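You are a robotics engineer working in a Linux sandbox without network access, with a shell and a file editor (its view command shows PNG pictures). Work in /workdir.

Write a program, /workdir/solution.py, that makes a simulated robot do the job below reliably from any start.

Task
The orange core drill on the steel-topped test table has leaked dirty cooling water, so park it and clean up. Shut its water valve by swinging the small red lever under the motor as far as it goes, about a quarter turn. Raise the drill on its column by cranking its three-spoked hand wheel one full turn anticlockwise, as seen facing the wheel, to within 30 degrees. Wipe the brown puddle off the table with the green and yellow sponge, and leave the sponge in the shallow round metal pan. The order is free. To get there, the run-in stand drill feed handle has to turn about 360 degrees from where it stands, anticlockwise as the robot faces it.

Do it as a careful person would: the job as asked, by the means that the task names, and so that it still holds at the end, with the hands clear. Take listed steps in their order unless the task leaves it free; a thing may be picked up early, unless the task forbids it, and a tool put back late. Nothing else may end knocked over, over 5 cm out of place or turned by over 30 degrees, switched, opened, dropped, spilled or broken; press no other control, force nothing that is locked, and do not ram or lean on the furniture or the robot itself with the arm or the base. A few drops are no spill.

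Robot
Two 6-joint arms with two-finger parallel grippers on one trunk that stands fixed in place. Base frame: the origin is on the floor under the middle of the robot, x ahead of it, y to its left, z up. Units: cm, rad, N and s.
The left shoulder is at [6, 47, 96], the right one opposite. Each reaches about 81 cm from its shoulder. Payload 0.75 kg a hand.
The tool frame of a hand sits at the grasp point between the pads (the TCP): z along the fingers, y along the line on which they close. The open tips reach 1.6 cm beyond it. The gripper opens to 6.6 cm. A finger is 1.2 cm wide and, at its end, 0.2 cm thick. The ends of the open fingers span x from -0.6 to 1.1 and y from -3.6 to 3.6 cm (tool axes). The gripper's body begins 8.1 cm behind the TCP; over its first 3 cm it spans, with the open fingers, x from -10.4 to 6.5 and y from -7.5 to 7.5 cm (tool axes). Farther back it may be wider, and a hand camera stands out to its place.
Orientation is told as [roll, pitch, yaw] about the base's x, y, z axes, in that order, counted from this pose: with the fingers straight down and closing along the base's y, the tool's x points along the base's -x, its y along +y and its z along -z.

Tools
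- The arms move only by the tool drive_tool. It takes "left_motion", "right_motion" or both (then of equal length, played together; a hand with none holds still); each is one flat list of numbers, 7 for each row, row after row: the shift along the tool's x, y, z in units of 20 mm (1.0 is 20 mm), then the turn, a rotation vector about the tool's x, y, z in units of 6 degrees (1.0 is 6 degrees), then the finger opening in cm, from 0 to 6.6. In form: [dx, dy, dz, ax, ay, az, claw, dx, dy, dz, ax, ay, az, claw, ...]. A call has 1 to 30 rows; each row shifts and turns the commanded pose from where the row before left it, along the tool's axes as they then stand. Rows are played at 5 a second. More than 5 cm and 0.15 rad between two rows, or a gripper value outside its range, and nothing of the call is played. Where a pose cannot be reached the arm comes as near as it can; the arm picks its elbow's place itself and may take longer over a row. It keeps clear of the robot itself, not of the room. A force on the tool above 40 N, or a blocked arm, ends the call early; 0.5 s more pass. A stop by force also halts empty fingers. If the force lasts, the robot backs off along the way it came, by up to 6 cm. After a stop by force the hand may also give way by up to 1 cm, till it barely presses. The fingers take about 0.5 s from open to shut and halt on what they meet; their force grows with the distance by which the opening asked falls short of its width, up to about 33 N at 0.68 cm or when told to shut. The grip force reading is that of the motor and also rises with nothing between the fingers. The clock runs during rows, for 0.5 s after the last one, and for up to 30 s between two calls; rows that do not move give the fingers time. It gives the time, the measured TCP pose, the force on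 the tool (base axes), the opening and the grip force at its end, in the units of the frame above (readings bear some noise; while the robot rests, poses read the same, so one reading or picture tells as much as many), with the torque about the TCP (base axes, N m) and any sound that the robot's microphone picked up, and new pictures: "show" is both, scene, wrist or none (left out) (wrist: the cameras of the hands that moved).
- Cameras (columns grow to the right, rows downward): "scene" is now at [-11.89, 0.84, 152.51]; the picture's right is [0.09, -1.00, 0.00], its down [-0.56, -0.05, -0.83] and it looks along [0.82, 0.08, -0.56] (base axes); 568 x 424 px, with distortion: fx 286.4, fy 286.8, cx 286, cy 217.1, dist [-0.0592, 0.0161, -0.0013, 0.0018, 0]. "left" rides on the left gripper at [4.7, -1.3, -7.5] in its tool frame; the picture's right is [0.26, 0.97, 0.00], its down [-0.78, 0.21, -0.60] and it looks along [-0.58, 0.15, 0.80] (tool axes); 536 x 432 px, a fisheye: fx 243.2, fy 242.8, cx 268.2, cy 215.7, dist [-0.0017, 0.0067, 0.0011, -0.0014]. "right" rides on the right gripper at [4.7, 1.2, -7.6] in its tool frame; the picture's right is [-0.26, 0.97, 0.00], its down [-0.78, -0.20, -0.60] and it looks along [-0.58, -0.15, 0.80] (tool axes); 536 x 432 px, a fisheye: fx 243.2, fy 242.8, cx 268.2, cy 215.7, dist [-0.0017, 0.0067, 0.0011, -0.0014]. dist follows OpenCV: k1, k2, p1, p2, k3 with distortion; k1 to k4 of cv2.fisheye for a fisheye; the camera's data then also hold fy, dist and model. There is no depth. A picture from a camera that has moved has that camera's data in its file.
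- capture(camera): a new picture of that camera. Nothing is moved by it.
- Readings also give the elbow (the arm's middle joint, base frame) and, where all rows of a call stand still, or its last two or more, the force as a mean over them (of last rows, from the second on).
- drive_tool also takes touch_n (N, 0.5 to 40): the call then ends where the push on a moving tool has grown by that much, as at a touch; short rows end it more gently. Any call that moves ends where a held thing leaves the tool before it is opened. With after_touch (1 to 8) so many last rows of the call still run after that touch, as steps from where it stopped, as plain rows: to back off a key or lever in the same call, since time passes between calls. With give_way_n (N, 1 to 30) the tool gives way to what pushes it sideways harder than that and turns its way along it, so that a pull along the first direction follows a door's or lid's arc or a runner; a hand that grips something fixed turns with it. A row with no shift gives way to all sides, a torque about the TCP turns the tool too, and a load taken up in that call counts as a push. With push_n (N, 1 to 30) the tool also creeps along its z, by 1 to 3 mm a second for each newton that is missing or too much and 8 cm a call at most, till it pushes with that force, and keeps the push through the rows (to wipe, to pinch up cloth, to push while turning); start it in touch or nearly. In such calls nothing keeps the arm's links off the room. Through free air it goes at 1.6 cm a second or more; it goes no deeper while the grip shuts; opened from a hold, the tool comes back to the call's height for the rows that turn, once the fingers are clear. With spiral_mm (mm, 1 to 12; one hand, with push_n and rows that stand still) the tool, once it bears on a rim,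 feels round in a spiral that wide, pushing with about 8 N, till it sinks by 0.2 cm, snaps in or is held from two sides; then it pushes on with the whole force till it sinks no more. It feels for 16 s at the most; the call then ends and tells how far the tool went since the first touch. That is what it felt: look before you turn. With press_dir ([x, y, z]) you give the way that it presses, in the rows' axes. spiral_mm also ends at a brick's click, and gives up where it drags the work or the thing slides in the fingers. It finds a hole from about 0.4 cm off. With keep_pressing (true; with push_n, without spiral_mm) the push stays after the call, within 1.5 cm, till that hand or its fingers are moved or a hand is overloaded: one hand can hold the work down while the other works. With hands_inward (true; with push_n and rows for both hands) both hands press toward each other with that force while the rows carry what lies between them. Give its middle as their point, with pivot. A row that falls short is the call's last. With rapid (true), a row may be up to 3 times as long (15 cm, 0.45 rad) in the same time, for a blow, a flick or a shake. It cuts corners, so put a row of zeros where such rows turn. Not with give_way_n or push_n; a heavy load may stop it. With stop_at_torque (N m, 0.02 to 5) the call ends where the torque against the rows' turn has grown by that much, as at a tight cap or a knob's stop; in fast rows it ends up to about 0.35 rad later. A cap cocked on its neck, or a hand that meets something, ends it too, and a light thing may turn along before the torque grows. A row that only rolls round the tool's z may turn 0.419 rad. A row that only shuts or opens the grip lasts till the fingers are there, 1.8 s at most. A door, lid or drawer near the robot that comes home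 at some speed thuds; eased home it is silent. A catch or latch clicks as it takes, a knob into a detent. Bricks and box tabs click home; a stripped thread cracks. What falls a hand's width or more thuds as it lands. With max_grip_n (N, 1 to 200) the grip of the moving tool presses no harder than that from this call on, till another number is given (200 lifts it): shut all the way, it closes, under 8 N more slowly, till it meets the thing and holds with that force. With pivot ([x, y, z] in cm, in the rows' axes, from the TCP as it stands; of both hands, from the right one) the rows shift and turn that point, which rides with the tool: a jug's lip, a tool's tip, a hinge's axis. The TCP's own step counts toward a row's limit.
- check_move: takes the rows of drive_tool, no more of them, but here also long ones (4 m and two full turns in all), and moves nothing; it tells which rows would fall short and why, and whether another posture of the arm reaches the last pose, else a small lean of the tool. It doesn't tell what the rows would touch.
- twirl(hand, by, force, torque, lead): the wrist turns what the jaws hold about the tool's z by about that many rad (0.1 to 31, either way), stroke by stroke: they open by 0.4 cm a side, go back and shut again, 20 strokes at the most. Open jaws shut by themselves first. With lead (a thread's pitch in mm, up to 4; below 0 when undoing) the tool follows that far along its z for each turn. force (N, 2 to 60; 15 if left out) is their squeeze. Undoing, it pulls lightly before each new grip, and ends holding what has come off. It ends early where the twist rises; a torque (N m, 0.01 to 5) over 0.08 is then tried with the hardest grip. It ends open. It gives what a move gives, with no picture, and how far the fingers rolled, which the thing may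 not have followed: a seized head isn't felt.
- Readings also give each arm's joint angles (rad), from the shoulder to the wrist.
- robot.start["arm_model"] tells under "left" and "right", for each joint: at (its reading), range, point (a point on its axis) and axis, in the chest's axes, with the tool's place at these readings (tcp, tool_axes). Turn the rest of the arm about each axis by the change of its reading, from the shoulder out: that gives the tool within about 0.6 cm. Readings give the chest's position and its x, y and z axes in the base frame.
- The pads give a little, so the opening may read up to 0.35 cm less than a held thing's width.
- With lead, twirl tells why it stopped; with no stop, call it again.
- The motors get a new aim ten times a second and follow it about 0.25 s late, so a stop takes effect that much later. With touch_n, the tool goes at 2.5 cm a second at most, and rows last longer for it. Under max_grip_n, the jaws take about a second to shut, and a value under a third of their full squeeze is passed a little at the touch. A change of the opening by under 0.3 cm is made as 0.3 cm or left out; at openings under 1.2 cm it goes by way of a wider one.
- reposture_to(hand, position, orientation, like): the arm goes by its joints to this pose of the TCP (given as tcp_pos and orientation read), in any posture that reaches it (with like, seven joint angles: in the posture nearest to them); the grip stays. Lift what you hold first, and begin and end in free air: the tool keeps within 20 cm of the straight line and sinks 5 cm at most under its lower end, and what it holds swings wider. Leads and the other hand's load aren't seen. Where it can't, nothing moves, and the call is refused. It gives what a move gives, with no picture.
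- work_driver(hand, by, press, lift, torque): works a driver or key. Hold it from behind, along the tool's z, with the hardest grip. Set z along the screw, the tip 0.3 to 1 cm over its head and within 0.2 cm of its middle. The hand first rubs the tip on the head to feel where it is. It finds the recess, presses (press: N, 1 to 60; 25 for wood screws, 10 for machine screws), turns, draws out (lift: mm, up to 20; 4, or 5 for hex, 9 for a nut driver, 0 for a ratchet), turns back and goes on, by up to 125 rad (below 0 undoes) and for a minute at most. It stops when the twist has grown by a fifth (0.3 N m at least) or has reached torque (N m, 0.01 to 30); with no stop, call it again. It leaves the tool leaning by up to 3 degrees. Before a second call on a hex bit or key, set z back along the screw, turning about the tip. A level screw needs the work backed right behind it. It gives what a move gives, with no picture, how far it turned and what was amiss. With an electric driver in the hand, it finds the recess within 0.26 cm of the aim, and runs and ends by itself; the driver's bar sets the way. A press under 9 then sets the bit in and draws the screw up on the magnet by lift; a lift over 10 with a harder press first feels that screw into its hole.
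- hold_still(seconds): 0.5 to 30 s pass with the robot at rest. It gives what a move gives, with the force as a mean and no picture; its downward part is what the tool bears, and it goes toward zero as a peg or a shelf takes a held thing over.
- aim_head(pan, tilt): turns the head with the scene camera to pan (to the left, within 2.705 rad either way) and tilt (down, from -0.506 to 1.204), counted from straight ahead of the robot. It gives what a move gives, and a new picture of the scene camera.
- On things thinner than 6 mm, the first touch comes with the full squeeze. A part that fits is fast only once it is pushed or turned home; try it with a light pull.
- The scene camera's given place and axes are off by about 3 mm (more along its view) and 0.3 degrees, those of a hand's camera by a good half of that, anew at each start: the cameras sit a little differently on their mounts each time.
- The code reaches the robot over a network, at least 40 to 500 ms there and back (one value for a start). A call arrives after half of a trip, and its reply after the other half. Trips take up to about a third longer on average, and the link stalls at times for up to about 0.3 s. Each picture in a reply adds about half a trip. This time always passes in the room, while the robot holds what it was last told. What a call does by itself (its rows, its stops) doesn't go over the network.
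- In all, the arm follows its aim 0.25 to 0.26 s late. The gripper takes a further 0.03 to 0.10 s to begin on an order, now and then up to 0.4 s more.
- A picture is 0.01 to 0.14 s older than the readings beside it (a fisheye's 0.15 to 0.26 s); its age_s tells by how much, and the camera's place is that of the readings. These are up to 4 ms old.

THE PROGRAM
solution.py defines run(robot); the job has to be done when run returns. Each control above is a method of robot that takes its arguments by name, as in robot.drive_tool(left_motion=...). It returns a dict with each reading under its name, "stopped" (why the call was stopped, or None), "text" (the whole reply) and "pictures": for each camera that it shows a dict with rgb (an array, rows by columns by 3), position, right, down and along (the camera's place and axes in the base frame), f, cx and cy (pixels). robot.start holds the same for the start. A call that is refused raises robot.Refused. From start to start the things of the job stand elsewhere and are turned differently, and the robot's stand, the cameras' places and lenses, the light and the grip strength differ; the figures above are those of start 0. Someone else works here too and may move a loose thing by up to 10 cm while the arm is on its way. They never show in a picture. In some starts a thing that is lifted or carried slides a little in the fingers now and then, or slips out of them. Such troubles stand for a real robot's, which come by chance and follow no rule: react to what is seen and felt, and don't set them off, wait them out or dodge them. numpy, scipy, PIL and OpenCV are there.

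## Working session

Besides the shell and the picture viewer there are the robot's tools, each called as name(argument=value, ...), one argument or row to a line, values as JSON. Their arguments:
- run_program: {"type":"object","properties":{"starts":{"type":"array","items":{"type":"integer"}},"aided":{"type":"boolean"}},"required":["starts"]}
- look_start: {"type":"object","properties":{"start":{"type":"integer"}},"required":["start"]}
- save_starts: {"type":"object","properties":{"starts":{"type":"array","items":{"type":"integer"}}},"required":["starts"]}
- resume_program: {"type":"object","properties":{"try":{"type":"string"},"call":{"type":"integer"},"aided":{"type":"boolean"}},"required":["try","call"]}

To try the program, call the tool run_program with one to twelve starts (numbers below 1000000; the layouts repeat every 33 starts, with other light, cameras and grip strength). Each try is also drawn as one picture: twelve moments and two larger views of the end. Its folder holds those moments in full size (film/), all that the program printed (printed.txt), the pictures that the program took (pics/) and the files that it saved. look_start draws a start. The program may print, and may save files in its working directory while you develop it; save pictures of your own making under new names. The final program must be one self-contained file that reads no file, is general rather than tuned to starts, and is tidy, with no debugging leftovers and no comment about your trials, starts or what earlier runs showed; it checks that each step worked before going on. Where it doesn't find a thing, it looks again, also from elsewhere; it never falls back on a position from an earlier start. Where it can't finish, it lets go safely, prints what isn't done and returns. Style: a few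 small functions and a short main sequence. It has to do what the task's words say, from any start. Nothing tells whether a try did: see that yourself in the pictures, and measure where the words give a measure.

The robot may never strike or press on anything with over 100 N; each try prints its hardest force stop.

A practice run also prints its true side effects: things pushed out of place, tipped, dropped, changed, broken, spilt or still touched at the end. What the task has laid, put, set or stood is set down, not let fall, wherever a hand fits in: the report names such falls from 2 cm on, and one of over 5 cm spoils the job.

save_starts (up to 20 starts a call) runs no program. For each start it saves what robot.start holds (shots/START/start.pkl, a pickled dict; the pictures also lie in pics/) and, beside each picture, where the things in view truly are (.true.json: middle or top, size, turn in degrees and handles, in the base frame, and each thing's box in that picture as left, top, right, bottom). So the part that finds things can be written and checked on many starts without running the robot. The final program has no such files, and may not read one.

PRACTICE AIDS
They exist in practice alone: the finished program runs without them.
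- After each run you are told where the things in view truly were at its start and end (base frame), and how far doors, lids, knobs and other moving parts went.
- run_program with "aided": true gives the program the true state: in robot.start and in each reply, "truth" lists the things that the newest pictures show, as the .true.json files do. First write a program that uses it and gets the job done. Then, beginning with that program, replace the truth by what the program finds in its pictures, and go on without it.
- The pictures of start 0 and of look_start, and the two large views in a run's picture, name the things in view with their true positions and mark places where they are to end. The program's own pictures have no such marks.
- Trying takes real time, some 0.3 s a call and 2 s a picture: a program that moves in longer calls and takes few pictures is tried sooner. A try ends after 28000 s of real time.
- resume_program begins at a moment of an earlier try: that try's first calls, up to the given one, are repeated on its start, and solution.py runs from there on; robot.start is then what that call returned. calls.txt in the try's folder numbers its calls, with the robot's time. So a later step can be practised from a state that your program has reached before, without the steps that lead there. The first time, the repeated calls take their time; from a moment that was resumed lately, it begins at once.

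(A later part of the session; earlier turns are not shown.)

```bash
cd /workdir; wc -l src/*; cat src/p1_base.py src/p2_arm.py
```

```text
  167 src/p1_base.py
  222 src/p2_arm.py
  145 src/p3_see.py
  103 src/p4_drill.py
   77 src/p5_valve.py
   75 src/p6_table.py
  115 src/p7_sponge.py
  167 src/p8_clean.py
   37 src/p9_main.py
 1108 total
"""Park the core drill (wheel and valve), wipe up its leak and leave the sponge in the pan.

Units are cm, rad and N. Poses are 4x4 matrices in the bench frame: its origin is on the floor under the
hand wheel's shaft, x runs along that shaft into the bench, y to the left and z up.
"""
from contextlib import suppress

import cv2
import numpy as np
from scipy.ndimage import map_coordinates, maximum_filter1d
from scipy.optimize import least_squares
from scipy.sparse.csgraph import dijkstra
from scipy.spatial.transform import Rotation

X, Y, Z = 0, 1, 2
DEG = np.pi / 180
inv, norm = np.linalg.inv, np.linalg.norm


class Failed(Exception):
    """A step could not be done."""


# ---------------------------------------------------------------- geometry

def turn(axis, angle):
    """Rotations about one axis, one for each angle."""
    T = np.tile(np.eye(4), np.shape(angle) + (1, 1))
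    i, j = (axis + 1) % 3, (axis + 2) % 3
    T[..., i, i] = T[..., j, j] = np.cos(angle)
    T[..., j, i], T[..., i, j] = np.sin(angle), -np.sin(angle)
    return T


def xyz(x=0.0, y=0.0, z=0.0):
    return np.stack(np.broadcast_arrays(x, y, z), -1).astype(float)


def shift(by):
    T = np.tile(np.eye(4), np.shape(by)[:-1] + (1, 1))
    T[..., :3, 3] = by
    return T


def spin(vector):
    T = np.eye(4)
    T[:3, :3] = Rotation.from_rotvec(vector).as_matrix()
    return T


def twist(T):
    """The rotation vector of a pose."""
    return Rotation.from_matrix(T[..., :3, :3]).as_rotvec()


def place(T):
    return T[..., :3, 3]


def carry(T, points):
    """Points (n, 3) given in the frames T."""
    return points @ T[..., :3, :3].swapaxes(-1, -2) + T[..., None, :3, 3]


def unit(vectors):
    return vectors / norm(vectors, axis=-1, keepdims=True)


def frame(origin, z, about_y):
    """Frames with that z axis and a y axis as near the given one as can be."""
    x = unit(np.cross(about_y, z))
    T = shift(origin + 0 * x)
    T[..., :3, :3] = np.stack(np.broadcast_arrays(x, np.cross(unit(z), x), unit(z)), -1)
    return T


def wrap(angle, period):
    return (angle + period / 2) % period - period / 2


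def grid(*ranges):
    """All combinations of the values, as one flat array for each range."""
    return [g.ravel() for g in np.meshgrid(*ranges, indexing="ij")]


def between(A, B, step):
    """Poses on the straight way from A to B, about step cm apart."""
    w = twist(inv(A) @ B)
    n = int(max(norm(place(B) - place(A)), 32 * norm(w)) / step) + 1
    return [shift((place(B) - place(A)) * s) @ A @ spin(w * s) for s in np.arange(1, n + 1) / n]


# ---------------------------------------------------------------- the bench and what stands on it

TOP = 72.0
NEAR, FAR, RIGHT, LEFT = -29.7, 32.4, -62.6, 61.4
HUB_Z, RISE = 108.5, 8.8 / (2 * np.pi)
GRIP = shift(xyz(-11.9, 0, 15.5)) @ turn(Y, -12 * DEG)
PIVOT = xyz(-1.6, -8.8, 94.2)
LEVER_OPEN, LEVER_SHUT = 10 * DEG, 90 * DEG
SPONGE = xyz(9.4, 6.35, 3.2)
PAN_RADIUS, PAN_HEIGHT = 7.0, 3.0

# Solids are boxes (x from, x to, y from, y to, z from, z to) grown by a radius.
FIXTURES = np.array([
    [NEAR, FAR, RIGHT, LEFT, 0, TOP, 0],  # table
    [0, 22, 34, 58.5, TOP, 89.5, 0],  # control box
    [-1.0, 0, 52.1, 52.1, 77.8, 77.8, 1.8],  # power switch
    [-1.0, 0, 40.4, 40.4, 77.8, 77.8, 1.8],  # volts dial
    [3, 16, 24, 32.5, TOP, 93, 0],  # socket and plug
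    [24, FAR, 20, 58, TOP, 106, 0],  # back board
    [-2, 25, 10, 31, TOP, 75, 0],  # cord
    [-8, 8, -9.5, 9.5, TOP, 80, 0],  # foot of the stand
    [-3, 3, 1.5, 8.5, TOP, 155, 0],  # column
    [-3, 25, -58, -17, TOP, 82, 0],  # goggles and ear muffs
])
CARRIAGE = np.array([
    [-4.5, 4.5, -6, 13, 99, 119, 0],  # slide and its lock
    [-3, 3, -5, 1, 110, 125, 0],  # switch
    [0, 0, -13.5, -13.5, 103, 126, 7],  # motor
    [0, 0, -13.8, -13.8, 93.3, 97, 3.3],  # neck
    [0, 0, -13.8, -13.8, 86, 91, 1.5],  # spindle
    [-8.5, -4, 0, 0, HUB_Z, HUB_Z, 1.8],  # hub
])
TRUNK = np.array([[-40, 17.5, -60.5, 60.5, 77.3, 83.3, 1], [-14, 6, 42, 52, 83, 91, 1],
                  [-14, 6, -52, -42, 83, 91, 1], [-30, -8, -12, 12, 83, 160, 1]])


def balls(centres, radius):
    return np.c_[np.repeat(centres, 2, axis=1), np.broadcast_to(radius, len(centres))]


def gap(points, solids):
    """The distance from each point to the nearest solid."""
    beyond = np.maximum(solids[:, 0:6:2] - points[..., None, :], points[..., None, :] - solids[:, 1:6:2])
    return (norm(np.maximum(beyond, 0), axis=-1) + np.minimum(beyond.max(-1), 0) - solids[:, 6]).min(-1)


class Bench:
    """Where the bench stands, and how far its wheel has been turned."""

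    def __init__(self, pose, mount=np.eye(4)):
        self.pose, self.mount = pose, mount
        self.turned = 0.0
        self.pan = self.sponge = self.puddle = None

    def carriage(self, turned=None):
        return shift(xyz(z=RISE * (self.turned if turned is None else turned)))

    def spoke(self, index, turned):
        """The frame of a spoke's grip: z outward along the spoke, y the way that raises the drill."""
        angle = 120 * DEG * index + turned
        return shift(xyz(z=HUB_Z)) @ self.carriage(turned) @ turn(X, -angle) @ GRIP

    def solids(self, turned=None, without=()):
        turned = self.turned if turned is None else turned
        found = [FIXTURES, CARRIAGE + RISE * turned * np.array([0, 0, 0, 0, 1, 1, 0])]
        along = np.array([-11.5, -9, -6.5, -4.5, -2.5, -0.5, 1.7])
        found += [balls(carry(self.spoke(i, turned), xyz(z=along)), 1.2) for i in range(3) if i not in without]
        if self.pan is not None and "pan" not in without:
            round_ = np.arange(0, 360, 18) * DEG
            found.append(balls(self.pan + xyz(PAN_RADIUS * np.cos(round_), PAN_RADIUS * np.sin(round_), 2.4), 0.7))
        if self.sponge is not None and "sponge" not in without:
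            found.append(balls(carry(self.sponge, xyz(*grid([-3, 0, 3], [-1.5, 1.5]))), 1.7))
        return np.vstack(found)


# ---------------------------------------------------------------- arms

ELBOW, FOREARM, HAND = xyz(6, 0, 30), 30.0, 20.0
LOW = np.array([-175, -104, 2, -175, -105, -175]) * DEG
HIGH = np.array([175, 70, 178, 175, 126, 175]) * DEG
STIFFNESS = np.array([190, 160, 260, 70, 120, 50]) * 100.0
LAG_UP, LAG_DOWN = np.array([[0.1, -0.5, 0.25, 0, 0, 0], [-0.15, -1.7, -0.6, 0, 0, 0]]) * DEG
SWEEP = np.array([60, 60, 45, 15, 20, 10])
ROOM = 3.5
WIDE = 6.6
TIP = shift(xyz(0.25, 0, 1.6))
BACK, STAND_OFF, REACH = shift(xyz(z=[-7, -5, HAND]))


def links(q):
    """The frames of the upper arm, the forearm and the tool, seen from the shoulder."""
    upper = turn(Z, q[..., 0]) @ turn(Y, q[..., 1])
    fore = upper @ shift(ELBOW) @ turn(Y, q[..., 2])
    wrist = fore @ shift(xyz(z=FOREARM)) @ turn(Z, q[..., 3]) @ turn(Y, q[..., 4]) @ turn(Z, q[..., 5])
    return upper, fore, wrist @ shift(xyz(z=HAND))


def slack(q):
    """How far postures keep from the joints' ends, a stretched elbow, a straight wrist and the waist's axis."""
    ends = np.minimum(q - LOW - np.array([0, 0, 30, 0, 0, 0]) * DEG, HIGH - q).min(-1)
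    outreach = norm(place(links(q)[2] @ inv(REACH))[..., :2], axis=-1)
    return np.nan_to_num(np.min([ends, np.abs(q[..., 4]) - 8 * DEG, outreach * 1.5 * DEG], 0), nan=-1.0)


def hand_balls(opening, side):
    """Balls (x, y, z, radius) that cover a hand, in its tool frame."""
    z = np.array([1.1, 0, -1.3, -2.8, -4.5, -6.5])
    thick = np.minimum(0.2 + 0.5 * (1.6 - z), 4)
    fingers = [np.c_[xyz(0.25, s * (opening + thick) / 2, z), np.maximum(thick / 2, 0.5)] for s in (-1, 1)]
    rail = [[0, y, -9.8, 2.2] for y in (-5.8, -3, 0, 3, 5.8)]
    rest = [[4.7, -1.3 * side, -8.3, 2.1], [-8, 0, -10.7, 3.0], [-4.5, 0, -12.5, 2.2],
            [0, 0, -13, 3.3], [0, 0, -16.5, 3.3], [0, 0, -20, 3.3]]
    return np.vstack(fingers + [rail, rest])


class Arm:
    """One arm: its kinematics, its clearance from the bench, and the pose that it was last told."""

    def __init__(self, robot, bench, name):
        self.robot, self.bench, self.name = robot, bench, name
        self.side = 1 if name == "left" else -1
        self.signs = np.array([-self.side, 1, 1, -self.side, 1, -self.side])
        shoulder = np.add(robot.start["chest position"], robot.start["arm_model"][name]["point"][1])
        self.shoulder = inv(bench.pose) @ shift(shoulder)
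        self.claw = WIDE
        self.read(robot.start)
        self.aim, self.home = self.pose, self.q
        self.mount = fit_mount(robot.start["pictures"][name], bench.pose @ self.pose, self.side)

    def read(self, reply):
        tilt = Rotation.from_euler("xyz", reply[self.name + "_orientation"]).as_rotvec()
        self.pose = inv(self.bench.pose) @ shift(reply[self.name + "_tcp_pos"]) @ spin(tilt) @ turn(Y, np.pi)
        self.q = np.delete(reply[self.name + "_joint angles"], 2) * self.signs
        self.opening, self.reply = reply[self.name + "_opening"], reply
        self.stopped = reply["stopped"] or ("out of reach" if "out of reach" in reply["text"] else None)

    def tool(self, q):
        return self.shoulder @ links(q)[2]

    def joints(self, poses, way=None):
        """Joint angles for tool poses, the wrist bent that way (1, -1 or as now); NaN where out of reach."""
        way = way or np.copysign(1, self.q[4])
        T = inv(self.shoulder) @ poses
        x, y, z = np.moveaxis(place(T) - HAND * T[..., :3, Z], -1, 0)
        upper, offset = norm(ELBOW), np.arctan2(ELBOW[X], ELBOW[Z])
        cosine = (x * x + y * y + z * z - upper ** 2 - FOREARM ** 2) / (2 * upper * FOREARM)
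        bend = np.arccos(np.where(np.abs(cosine) <= 1, cosine, np.nan))
        waist = np.arctan2(y, x)
        lean = np.arctan2(np.hypot(x, y), z) - np.arctan2(FOREARM * np.sin(bend), upper + FOREARM * np.cos(bend))
        W = way * turn(Y, -lean - bend) @ turn(Z, -waist) @ T
        wrist = way * np.arccos(np.clip(way * W[..., 2, 2], -1, 1))
        return np.stack([waist, lean - offset, bend + offset, np.arctan2(W[..., 1, 2], W[..., 0, 2]),
                         wrist, np.arctan2(W[..., 2, 1], -W[..., 2, 0])], -1)

    def straining(self, pose, force):
        """The aim that makes the soft joints push with this force while the tool is held at the pose."""
        q = self.joints(pose)
        levers = (place(self.tool(q + 1e-4 * np.eye(6))) - place(self.tool(q))) / 1e-4
        return self.tool(q + levers @ force / STIFFNESS)

    def clearance(self, q, solids, opening, beyond=2.0):
        """The room round the arm in each posture; what lies beyond that depth in the tool may touch."""
        upper, fore, tool = (self.shoulder @ T for T in links(q))
        hand = hand_balls(opening, self.side)
        hand = hand[hand[:, Z] < beyond]
        points = np.concatenate([carry(upper, xyz([0, 0, 0, 6], 0, [18, 24, 30, 30])),
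                                 carry(fore, xyz(z=[5, 10, 15, 20, 25])), carry(tool, hand[:, :3])], -2)
        radii = np.r_[np.full(9, 3.8), hand[:, 3]]
        own = np.minimum(gap(carry(self.bench.pose, points), TRUNK), norm(points - place(self.shoulder), axis=-1) - 6)
        return (np.minimum(gap(points, solids), own) - radii).min(-1)

    def ease(self, paths, way=None):
        """The postures along each path of poses, and the least slack on it (below 0: cannot be followed)."""
        q = self.joints(paths, way)
        smooth = np.abs(np.diff(q, axis=-2)).max((-1, -2), initial=0) < 60 * DEG
        return q, np.where(smooth, slack(q).min(-1), -1.0)

    def rate(self, paths, solids, opening, beyond=2.0, way=None):
        """How freely each path can be followed: 1 with ease and room to spare, 0 or less not at all."""
        q, spare = self.ease(paths, way)
        room = np.full(len(paths), -1.0)
        for k in np.flatnonzero(spare > 0):
            room[k] = self.clearance(q[k], solids, opening, beyond).min()
        margins = np.clip([spare / (25 * DEG), room / 2.5], -1, 1)
        return margins.min(0) * (0.8 + 0.2 * margins.max(0))

    def route(self, goal, solids):
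        """The postures on the shortest way to the goal, among random ones, that keeps clear of the solids."""
        def room(q):
            return self.clearance(q, solids, self.claw)

        def free(a, b):
            q = np.linspace(a, b, int(np.abs(b - a) @ SWEEP / 2.5) + 2)
            wanted = [spare - 0.3 + 0.15 * norm(place(self.tool(q)) - end, axis=-1) for end, spare in ends]
            return (room(q) >= np.minimum(ROOM, np.minimum(*wanted))).all()

        ends = [(place(self.tool(q)), room(q)) for q in (self.q, goal)]
        random = np.random.default_rng(0)
        vias = self.q + random.uniform(size=(600, 1)) * (goal - self.q)
        vias += random.uniform(0.05, 0.6, (600, 1)) * random.normal(size=(600, 6))
        nodes = np.vstack([self.q, goal, vias[(slack(vias) > 7 * DEG) & (room(vias) > ROOM)]])
        length = (norm((nodes[:, None] - nodes) * SWEEP, axis=-1) + 10) ** 1.2
        for _ in range(600):
            before, way = dijkstra(length, indices=1, return_predecessors=True)[1], [0]
            if before[0] < 0:
                break
            while way[-1] != 1:
                way.append(before[way[-1]])
            blocked = [(a, b) for a, b in zip(way, way[1:]) if not free(nodes[a], nodes[b])]
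            if not blocked:
                return nodes[way]
            for a, b in blocked:
                length[a, b] = length[b, a] = np.inf
        raise Failed(f"no free way for the {self.name} arm")

    def play(self, poses, claw=None, **options):
        """Drives the tool through the poses, one row each. Tells whether it ran without a stop."""
        self.claw = self.claw if claw is None else claw
        for first in range(0, len(poses), 30):
            aims = np.array([self.aim, *poses[first:first + 30]])
            steps = inv(aims[:-1]) @ aims[1:]
            rows = np.c_[place(steps) / 2, twist(steps) / (6 * DEG), np.full(len(steps), self.claw)]
            self.read(self.robot.drive_tool(**{self.name + "_motion": rows.ravel().tolist()}, **options))
            self.aim = self.pose if self.stopped else aims[-1]
            if self.stopped:
                return False
        return True

    def glide(self, *goals, step=1.5, **options):
        """Straight moves from one pose to the next."""
        if not np.isfinite(goals).all():
            raise Failed(f"out of the {self.name} arm's reach")
        legs = zip((self.aim,) + goals, goals)
        return self.play([pose for a, b in legs for pose in between(a, b, step)], **options)

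    def grip(self, claw):
        self.play([self.aim] * 3, claw)

    def pointing(self, goal):
        """The aim that brings the tool to the goal's place by swinging the hand about the wrist."""
        reach = place(REACH @ inv(self.pose) @ goal)
        return self.aim @ inv(REACH) @ spin(np.cross([0, 0, 1], unit(reach))) @ shift(xyz(z=norm(reach)))

    def move(self, goal, within=0.3, step=1.2):
        """Brings the tool itself to the goal, making up for the joints' sag and friction."""
        target = self.joints(goal)
        for _ in range(6):
            off, miss = place(inv(self.pose) @ goal), target - self.q
            askew = np.abs(miss[3:]).max() > 8 * DEG
            if norm(off) < within and not askew:
                return True
            if abs(off[Z]) < within and norm(off) < 1 and not askew:
                aim = self.pointing(goal)
            else:
                lag = np.nan_to_num(self.joints(self.aim) - self.q)
                lag = np.where(miss > 0.2 * DEG, np.maximum(lag, LAG_UP), lag)
                aim = self.tool(target + np.where(miss < -0.2 * DEG, np.minimum(lag, LAG_DOWN), lag))
            if not norm(place(aim) - place(goal)) < 5 or not (self.glide(aim, step=step) or "held" in self.stopped):
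                break
        return norm(place(goal) - place(self.pose)) < 2 * within

    def swing(self, q):
        """Goes by the joints to a posture nearby. Tells whether it got there."""
        goal = self.bench.pose @ self.tool(q) @ turn(Y, -np.pi)
        self.read(self.robot.reposture_to(hand=self.name, position=place(goal).tolist(),
                                          orientation=Rotation.from_matrix(goal[:3, :3]).as_euler("xyz").tolist(),
                                          like=np.insert(q * self.signs, 2, 0).tolist()))
        self.aim = self.pose if self.stopped else self.tool(q)
        return not self.stopped and np.abs(self.q - q).max() < 15 * DEG

    def travel(self, goal, way=None):
        """Goes through free air to a pose."""
        target = self.joints(goal, way)
        if not slack(target) > -5 * DEG:
            raise Failed(f"out of the {self.name} arm's reach")
        for stride in (30, 22, 15, 10):
            vias, stops = self.route(target, self.bench.solids()), []
            for a, b in zip(vias, vias[1:]):
                leg = np.linspace(a, b, int(norm((b - a) * SWEEP) / stride) + 2)[1:-1]
                stops += [*leg[np.abs(leg[:, 4]) > 15 * DEG], b]
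            with suppress(self.robot.Refused):
                if all(map(self.swing, stops)):
                    return
        raise Failed(f"the {self.name} arm did not get where it was sent")

    def let_go(self):
        """Opens the fingers and draws them clear: straight up from the table, else back the way they point."""
        if self.claw < WIDE:
            self.grip(WIDE)
        if place(self.pose)[Z] < TOP + 8:
            self.move(shift(xyz(z=5)) @ self.pose, 0.8, step=0.8)
        elif self.clearance(self.q, self.bench.solids(), WIDE) < 0.5:
            self.move(self.pose @ STAND_OFF, 0.8)

    def go_home(self):
        if np.abs(self.q - self.home).max() > 5 * DEG:
            self.travel(self.tool(self.home), 1)
```

```bash
cd /workdir; cat src/p3_see.py src/p4_drill.py src/p5_valve.py
```

```text
# ---------------------------------------------------------------- seeing

class View:
    """A picture with the pose of its camera, in the given frame."""

    def __init__(self, picture, base=np.eye(4), mount=np.eye(4)):
        self.picture, self.rgb = picture, picture["rgb"].astype(np.float32)
        given = np.eye(4)
        given[:3] = np.transpose([picture[key] for key in ("right", "down", "along", "position")])
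        self.pose = inv(base) @ given @ mount

    def colours(self, points):
        """The colour seen toward each point; NaN where that is outside the picture."""
        p, k = self.picture, self.picture["dist"]
        x, y, z = np.moveaxis((points - place(self.pose)) @ self.pose[:3, :3], -1, 0)
        off = np.arctan2(np.hypot(x, y), z)
        if p["model"] == "fisheye":
            scale = np.polyval([k[3], k[2], k[1], k[0], 1], off ** 2) * off / (np.hypot(x, y) + 1e-9)
            u, v = x * scale, y * scale
        else:
            x, y = x / np.maximum(z, 1e-3), y / np.maximum(z, 1e-3)
            r2 = x * x + y * y
            scale = np.polyval([k[4], k[1], k[0], 1], r2)
            u = x * scale + 2 * k[2] * x * y + k[3] * (r2 + 2 * x * x)
            v = y * scale + 2 * k[3] * x * y + k[2] * (r2 + 2 * y * y)
        at = np.where(off < 62 * DEG, [p["fy"] * v + p["cy"], p["f"] * u + p["cx"]], -9)
        return np.stack([map_coordinates(self.rgb[..., c], at, order=1, cval=np.nan) for c in range(3)], -1)


def patches(view, plane, test):
    """The points of each patch of the plane whose colour passes the test, filled out to its hull; largest first."""
    mask = np.uint8(test(*np.moveaxis(view.colours(plane), -1, 0)))
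    outlines = cv2.findContours(cv2.morphologyEx(mask, cv2.MORPH_OPEN, np.ones((5, 5))), cv2.RETR_EXTERNAL,
                                cv2.CHAIN_APPROX_SIMPLE)[0]
    return sorted((plane[cv2.fillConvexPoly(0 * mask, cv2.convexHull(o), 1) > 0] for o in outlines), key=len)[::-1]


def oblong(points):
    """The middle, the long way, the length and the width of a flat, four-sided patch."""
    middle, ways = points.mean(0), np.linalg.eigh(np.cov(points.T))[1][:, 1:]
    a, b, c, _ = cv2.boxPoints(cv2.minAreaRect(np.float32((points - middle) @ ways))) @ ways.T
    sides = unit(np.array(sorted([a - b, c - b], key=norm, reverse=True)))
    return middle, sides[0], *np.sqrt(12) * (points @ sides.T).std(0)


def fit_outline(view, pose, edges, shade, leeway, reaches):
    """Moves a frame till its edges (pairs of ends, clockwise as seen) lie where the shade rises most steeply outward.

    Gives the frame and the share of the outline that was found."""
    starts, ends = np.moveaxis(edges, 1, 0)
    points, along = np.vstack(np.linspace(starts, ends, 20)), np.tile(ends - starts, (20, 1))
    eye, focal = place(view.pose), view.picture["f"]

    def moved(x):
        return pose @ shift(x[:3]) @ spin(x[3:])

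    def normals(x):
        return unit(np.cross(carry(moved(x), points) - eye, along @ moved(x)[:3, :3].T))

    def misfit(x):
        return np.r_[(normals(x) * rays).sum(1)[sharp] * focal / 0.7, x / leeway]

    x = np.zeros(6)
    for reach in reaches:
        pixels = np.arange(-reach, reach, 0.25)[:, None, None]
        across = unit(carry(moved(x), points) - eye) + pixels * normals(x) / focal
        level = shade(*np.moveaxis(view.colours(eye + across), -1, 0))
        rise = np.nan_to_num(level[12:] - level[:-12])
        rays, sharp = across[rise.argmax(0) + 6, np.arange(len(points))], rise.max(0) > 1
        fit = least_squares(misfit, x, loss="cauchy", x_scale=leeway)
        x = fit.x
    return moved(x), (np.abs(fit.fun[:-6]) < 2).sum() / len(points)


def fit_mount(picture, tool, side):
    """The error of a hand camera's mount, from where it shows the open fingers."""
    edges = xyz([[-0.43, -0.16], [1.14, 2.36], [-0.36, -1.16], [2.06, 0.97]],
                side * np.array([[-3.35], [-3.35], [3.35], [3.35]]), [[-2.5, 1], [1, -2.5], [1, -2.5], [-2.5, 1]])
    view = View(picture, tool)
    fingers, _ = fit_outline(view, np.eye(4), edges[:, ::side], lambda r, g, b: 4 * np.log(r + g + b + 40),
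                             np.repeat([0.3, 0.003], 3), (16, 6))
    return inv(view.pose) @ inv(fingers) @ view.pose


def scene_view(robot, bench):
    return View(robot.capture(camera="scene")["pictures"]["scene"], bench.pose, bench.mount)


def hand_view(arm):
    return View(arm.robot.capture(camera=arm.name)["pictures"][arm.name], arm.bench.pose, arm.mount)


def table_edges():
    """Points along the free edges of the table top, and the way inward from each."""
    sides = [((NEAR, RIGHT), (NEAR, LEFT), (1, 0)), ((FAR, RIGHT), (FAR, 15), (-1, 0)),
             ((NEAR, RIGHT), (FAR, RIGHT), (0, 1)), ((NEAR, LEFT), (0, LEFT), (0, -1))]
    rows = np.array([[*p, TOP, *inward, 0] for a, b, inward in sides
                     for p in np.linspace(a, b, int(norm(np.subtract(a, b))))[2:-2]])
    return rows[:, :3], rows[:, 3:]


def rough_bench(view):
    """x, y and yaw of the bench, from the outline of its bright top seen from above."""
    edge, inward = table_edges()
    floor = xyz(*np.meshgrid(np.arange(-100, 200), np.arange(-150, 150), indexing="ij"), TOP)
    above = np.nan_to_num(np.clip(view.colours(floor).min(-1), 60, 160), nan=110)
    matches = []
    for yaw in np.arange(-80, 81, 2) * DEG:
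        outline = np.zeros((151, 151), np.float32)
        for depth in (-3, -1.5, 1.5, 3):
            cells = np.round(carry(turn(Z, yaw), edge + depth * inward)).astype(int) + 75
            np.add.at(outline, (cells[:, X], cells[:, Y]), np.sign(depth))
        match = cv2.filter2D(above, -1, outline)
        matches.append((match.max(), *floor.reshape(-1, 3)[match.argmax(), :2], yaw))
    return max(matches)[1:]


def fit_bench(picture):
    """The bench, with the error of the scene camera's mount fitted to the table's edges; None if not seen."""
    edge, inward = table_edges()
    given = View(picture).pose

    def guess(x):
        tilt = spin(x[3] * given[:3, X] + x[4] * np.cross(given[:3, X], [0, 0, 1]))
        true = shift(place(given) + xyz(z=x[5])) @ tilt @ shift(-place(given)) @ given
        return Bench(shift(xyz(*x[:2])) @ turn(Z, x[2]), inv(given) @ true)

    def misfit(x):
        bench = guess(x)
        camera = inv(bench.pose) @ given @ bench.mount
        normal = np.cross(edge - place(camera), np.cross(inward, [0, 0, 1]))
        off = (normal * (rays @ camera[:3, :3].T)).sum(1) / norm(normal, axis=1) / norm(rays, axis=1)
        return np.r_[off[sharp] * picture["f"] / 0.5, x[3:] / [0.008, 0.008, 0.6]]

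    x = np.r_[rough_bench(View(picture)), 0, 0, 0]
    for reach in (3, 1.5, 1.5):
        view = View(picture, guess(x).pose, guess(x).mount)
        across = edge[:, None] + np.arange(-reach - 0.3, reach + 0.3, 0.05)[:, None] * inward[:, None]
        light = view.colours(across).min(-1)
        rise = np.nan_to_num(light[:, 12:] - light[:, :-12])
        sharp = rise.max(1) > 35
        rays = carry(inv(view.pose), across[np.arange(len(edge)), rise.argmax(1) + 6])
        fit = least_squares(misfit, x, loss="cauchy")
        x = fit.x
    return guess(x) if (np.abs(fit.fun[:-3]) < 2).sum() > 0.4 * len(edge) else None


# ---------------------------------------------------------------- the hand wheel

FULL_TURN = 357 * DEG
BRACE, CLASP = 15.0, 1.6


def spoke_outline(view, spokes):
    """How plainly the picture shows both edges of a spoke, a steel rod with a black grip, in each frame."""
    along = np.arange(-10.5, 2.1, 0.5)
    radius = np.where(along > -3.3, 1.05, 0.6)[:, None]
    centres = carry(spokes, xyz(z=along))
    sight = centres - place(view.pose)
    side = unit(np.cross(spokes[..., None, :3, Z], sight))
    blur = 0.17 + 0.003 * norm(sight, axis=-1, keepdims=True)
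    edges = []
    for sign in (-1, 1):
        inner, outer = (np.sqrt(view.colours(centres + sign * side * (radius + b))) for b in (-blur, blur))
        plain = np.where(along > -3.3, np.clip(11 - inner.max(-1), -1, 3) / 3, 1)
        edges.append(np.nan_to_num(np.minimum(norm(inner - outer, axis=-1) / 5, 1) * plain).mean(-1))
    return np.minimum(*edges) + np.add(*edges) / 2


def seen_turn(view, bench, indices, doubt):
    """How far the wheel has been turned, by where these spokes' grips are seen; None if they are not."""
    angles, aside = grid(bench.turned + np.arange(-doubt, doubt, 0.5 * DEG), np.arange(-1.6, 1.7, 0.4))
    match = np.mean([spoke_outline(view, bench.spoke(i, angles) @ shift(xyz(y=aside))) for i in indices], 0)
    best = match.argmax()
    found = angles + aside / GRIP[Z, 3]
    print('   match %.2f rival %.2f'%(match[best],match[np.abs(found-found[best])>6*DEG].max()),'aside %.1f found %.1f'%(aside[best],found[best]/DEG))
    return found[best] if match[best] > 0.8 else None


def swung(wrist, spokes):
    """The poses of a hand that reaches from one wrist point to each of the spokes."""
    reach, outward = place(spokes) - wrist, spokes[..., :3, Z]
    across = reach - outward * (reach * outward).sum(-1, keepdims=True)
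    z = across + outward * np.sqrt(HAND ** 2 - (across * across).sum(-1, keepdims=True))
    return frame(wrist + z, z, np.cross(outward, z))


def plan_stroke(arm):
    """The spoke, end angle, wrist point and wrist bend for a stroke that the wrist can make alone."""
    bench, plans = arm.bench, []
    left = FULL_TURN - bench.turned
    for index, share, way in zip(*grid(range(3), [1, 0.75, 0.5, 0.25], [-1, 1])):
        angles = bench.turned + np.linspace(0, share * left / np.ceil(left / (140 * DEG)), 13)
        wrist = place(bench.carriage(angles[7])) + xyz(-24.7, 0, HUB_Z + 0.4)
        path = swung(wrist, bench.spoke(index, np.r_[angles, angles[-1] + 12 * DEG]))
        q, spare = arm.ease(np.r_[[path[0] @ BACK], path, [path[-2] @ BACK]], way)
        if spare > 0:
            room = min(arm.clearance(q[k + 1], bench.solids(angles[k], [index]), WIDE) for k in range(13))
            rightward = -place(path)[:, Y].mean() / GRIP[Z, 3]
            worth = angles[-1] - angles[0] + min(spare, 25 * DEG) + 0.3 * rightward - 0.05 * np.abs(q[0] - arm.q).max()
            plans += [(worth, index, angles[-1], wrist, way)] if room > 1 else []
    if not plans:
        raise Failed("no spoke of the hand wheel is within reach")
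    return max(plans, key=lambda plan: plan[0])[1:]


def crank(arm, index, turned, until):
    """Turns the wheel by the gripped spoke: the wrist swings it round while the big joints brace."""
    bench, lead, stalls = arm.bench, 2 * DEG, 0
    wrist = place(arm.pose @ inv(REACH))
    while turned < until - 3 * DEG and stalls < 4 and arm.opening > 0.8:
        angles = np.linspace(turned, min(turned + 24 * DEG, until), 6)[1:]
        forces = BRACE * bench.spoke(index, angles)[:, :3, Y]
        ran = arm.glide(*map(arm.straining, swung(wrist, bench.spoke(index, angles + lead)), forces), step=1.8)
        near = turned + np.arange(-30, 60, 0.5) * DEG
        now = near[norm(place(bench.spoke(index, near)) - place(arm.pose), axis=1).argmin()]
        lead = min(lead + 0.7 * (angles[-1] - now), 14 * DEG) if ran else lead
        stalls = 0 if now > turned + 2 * DEG else stalls + 1
        bench.turned = turned = now
        e=inv(bench.spoke(index, bench.turned))@arm.pose
        print('   lead %.1f turned %.1f'%(lead/DEG, bench.turned/DEG), place(e), 'dq',(arm.joints(arm.aim)-arm.q)/DEG,'|F| %.0f'%norm(arm.reply[arm.name+'_force']),place(arm.pose@inv(REACH))-wrist)
    arm.glide(shift(xyz(z=1)) @ arm.pose)


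def stroke(arm):
    """Grips a spoke, cranks it as far as the wrist allows and lets go."""
    bench = arm.bench
    index, until, wrist, way = plan_stroke(arm)
    ready = swung(wrist, bench.spoke(index, bench.turned)) @ BACK
    arm.travel(ready, way)
    arm.move(ready, 1.0)
    turned = seen_turn(hand_view(arm), bench, [index], 8 * DEG) or bench.turned
    if arm.move(swung(wrist, bench.spoke(index, turned)), 0.5):
        arm.grip(CLASP)
        crank(arm, index, turned, until)
        arm.grip(WIDE)
    arm.glide(arm.aim @ BACK)


def raise_drill(arm):
    bench = arm.bench
    for _ in range(9):
        bench.turned = seen_turn(scene_view(arm.robot, bench), bench, range(3), 30 * DEG) or bench.turned
        if bench.turned > FULL_TURN - 12 * DEG:
            break
        stroke(arm)
    if abs(bench.turned - FULL_TURN) > 25 * DEG:
        raise Failed(f"the hand wheel has turned {bench.turned / DEG:.0f} degrees instead of 360")
# ---------------------------------------------------------------- the water valve

LEVER_LENGTH = 5.4
ENTRY, CONTACT = xyz(0, -2.4, -4.5), xyz(0, -1.5, -3.6)


def is_red(red, green, blue):
    return (red > 2.2 * np.maximum(green, blue) + 25) & (green - blue < 0.08 * red)


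def seen_lever(view, pivot):
    """The pivot and the angle of the red lever, from its outline near the expected pivot; None if not seen."""
    plane = pivot + xyz(0, *np.meshgrid(np.arange(-7, 13, 0.07), np.arange(-11, 6, 0.07)))
    for middle, along, length, width in map(oblong, patches(view, plane, is_red)):
        along *= np.sign(along[Y] - along[Z])
        print('   lever %.2f x %.2f' % (length, width), middle - 2.15 * along - pivot, np.arctan2(along[Y], -along[Z]) / DEG)
        if 4 < length < 7 and 0.8 < width < 2.4:
            middle += (middle - place(view.pose)) * (LEVER_LENGTH / length - 1)
            return middle - 2.15 * along, np.arctan2(along[Y], -along[Z])
    return None


def lever_path(pivot, start, end, facing):
    """The poses in which the shut fingers come behind the lever and follow it from one angle to the other."""
    arc = carry(turn(X, np.linspace(start, end, 8)), CONTACT[None])[:, 0]
    return shift(pivot + np.vstack([carry(turn(X, start), ENTRY), arc])) @ facing @ shift(xyz(x=-0.25))


def plan_push(arm, pivot):
    """The tool's orientation and the wrist's bend for pushing the lever round."""
    plans, solids, leans = [], arm.bench.solids(), np.arange(-30, 31, 15) * DEG
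    for yaw, pitch, roll, way in zip(*grid(leans, leans, 2 * leans, [-1, 1])):
        facing = turn(Z, yaw) @ turn(Y, pitch) @ frame(xyz(), xyz(x=1), xyz(y=-1)) @ turn(Z, roll)
        path = lever_path(pivot, LEVER_OPEN, LEVER_SHUT, facing)
        q, spare = arm.ease(np.r_[[path[0] @ STAND_OFF], path], way)
        if spare > 0:
            room = min(arm.clearance(q, solids, 0, beyond=-5).min(), 3)
            worth = min(spare, 25 * DEG) + 0.3 * room - 0.4 * norm([yaw, pitch, roll / 2]) + 0.02 * way * arm.q[4]
            plans += [(worth, facing, way, (np.array([yaw / DEG, pitch / DEG, roll / DEG, way, spare / DEG, room]), (q[1] / DEG).round()))] if room > 1 else []
    if not plans:
        raise Failed("the water valve is out of reach")
    print(max(plans, key=lambda plan: plan[0])[3])
    return max(plans, key=lambda plan: plan[0])[1:3]


def push_lever(arm, path):
    arm.grip(0)
    arm.move(path[0] @ shift(xyz(z=-2.5)), 0.4)
    if arm.move(path[0], 0.45):
        swing = [arm.pointing(pose) for pose in path[1:]]
        arm.glide(*swing, step=0.6)
        arm.glide(swing[3])
    arm.glide(arm.aim @ STAND_OFF)
    arm.grip(WIDE)


def shut_valve(arm):
    """Pushes the lever round till it is seen at the end of its swing, or near it and going no farther."""
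    pivot, angles = PIVOT + place(arm.bench.carriage()), []
    facing, way = plan_push(arm, pivot)
    look = lever_path(xyz(), 30 * DEG, LEVER_SHUT, facing)[1] @ STAND_OFF
    arm.travel(shift(pivot) @ look @ shift(xyz(z=-1)), way)
    for attempt in range(8):
        arm.move(shift(pivot) @ look, 0.7)
        seen = seen_lever(hand_view(arm), pivot)
        if seen is None:
            pivot = pivot + (xyz(-0.5, 2, -1.5) if attempt % 2 else xyz(-0.5, -2, 1))
            continue
        centred, (pivot, angle) = norm(seen[0] - pivot) < 1.5, seen
        if centred:
            angles.append(angle)
            shut = LEVER_SHUT + np.clip(angles[0] - LEVER_OPEN, -6 * DEG, 6 * DEG)
            stuck = len(angles) > 1 and angle < angles[-2] + 1.5 * DEG
            if angle > shut - (8 if stuck else 2) * DEG:
                return
            push_lever(arm, lever_path(pivot, angle, shut + 30 * DEG, facing))
    raise Failed("the water valve is not shut")
```

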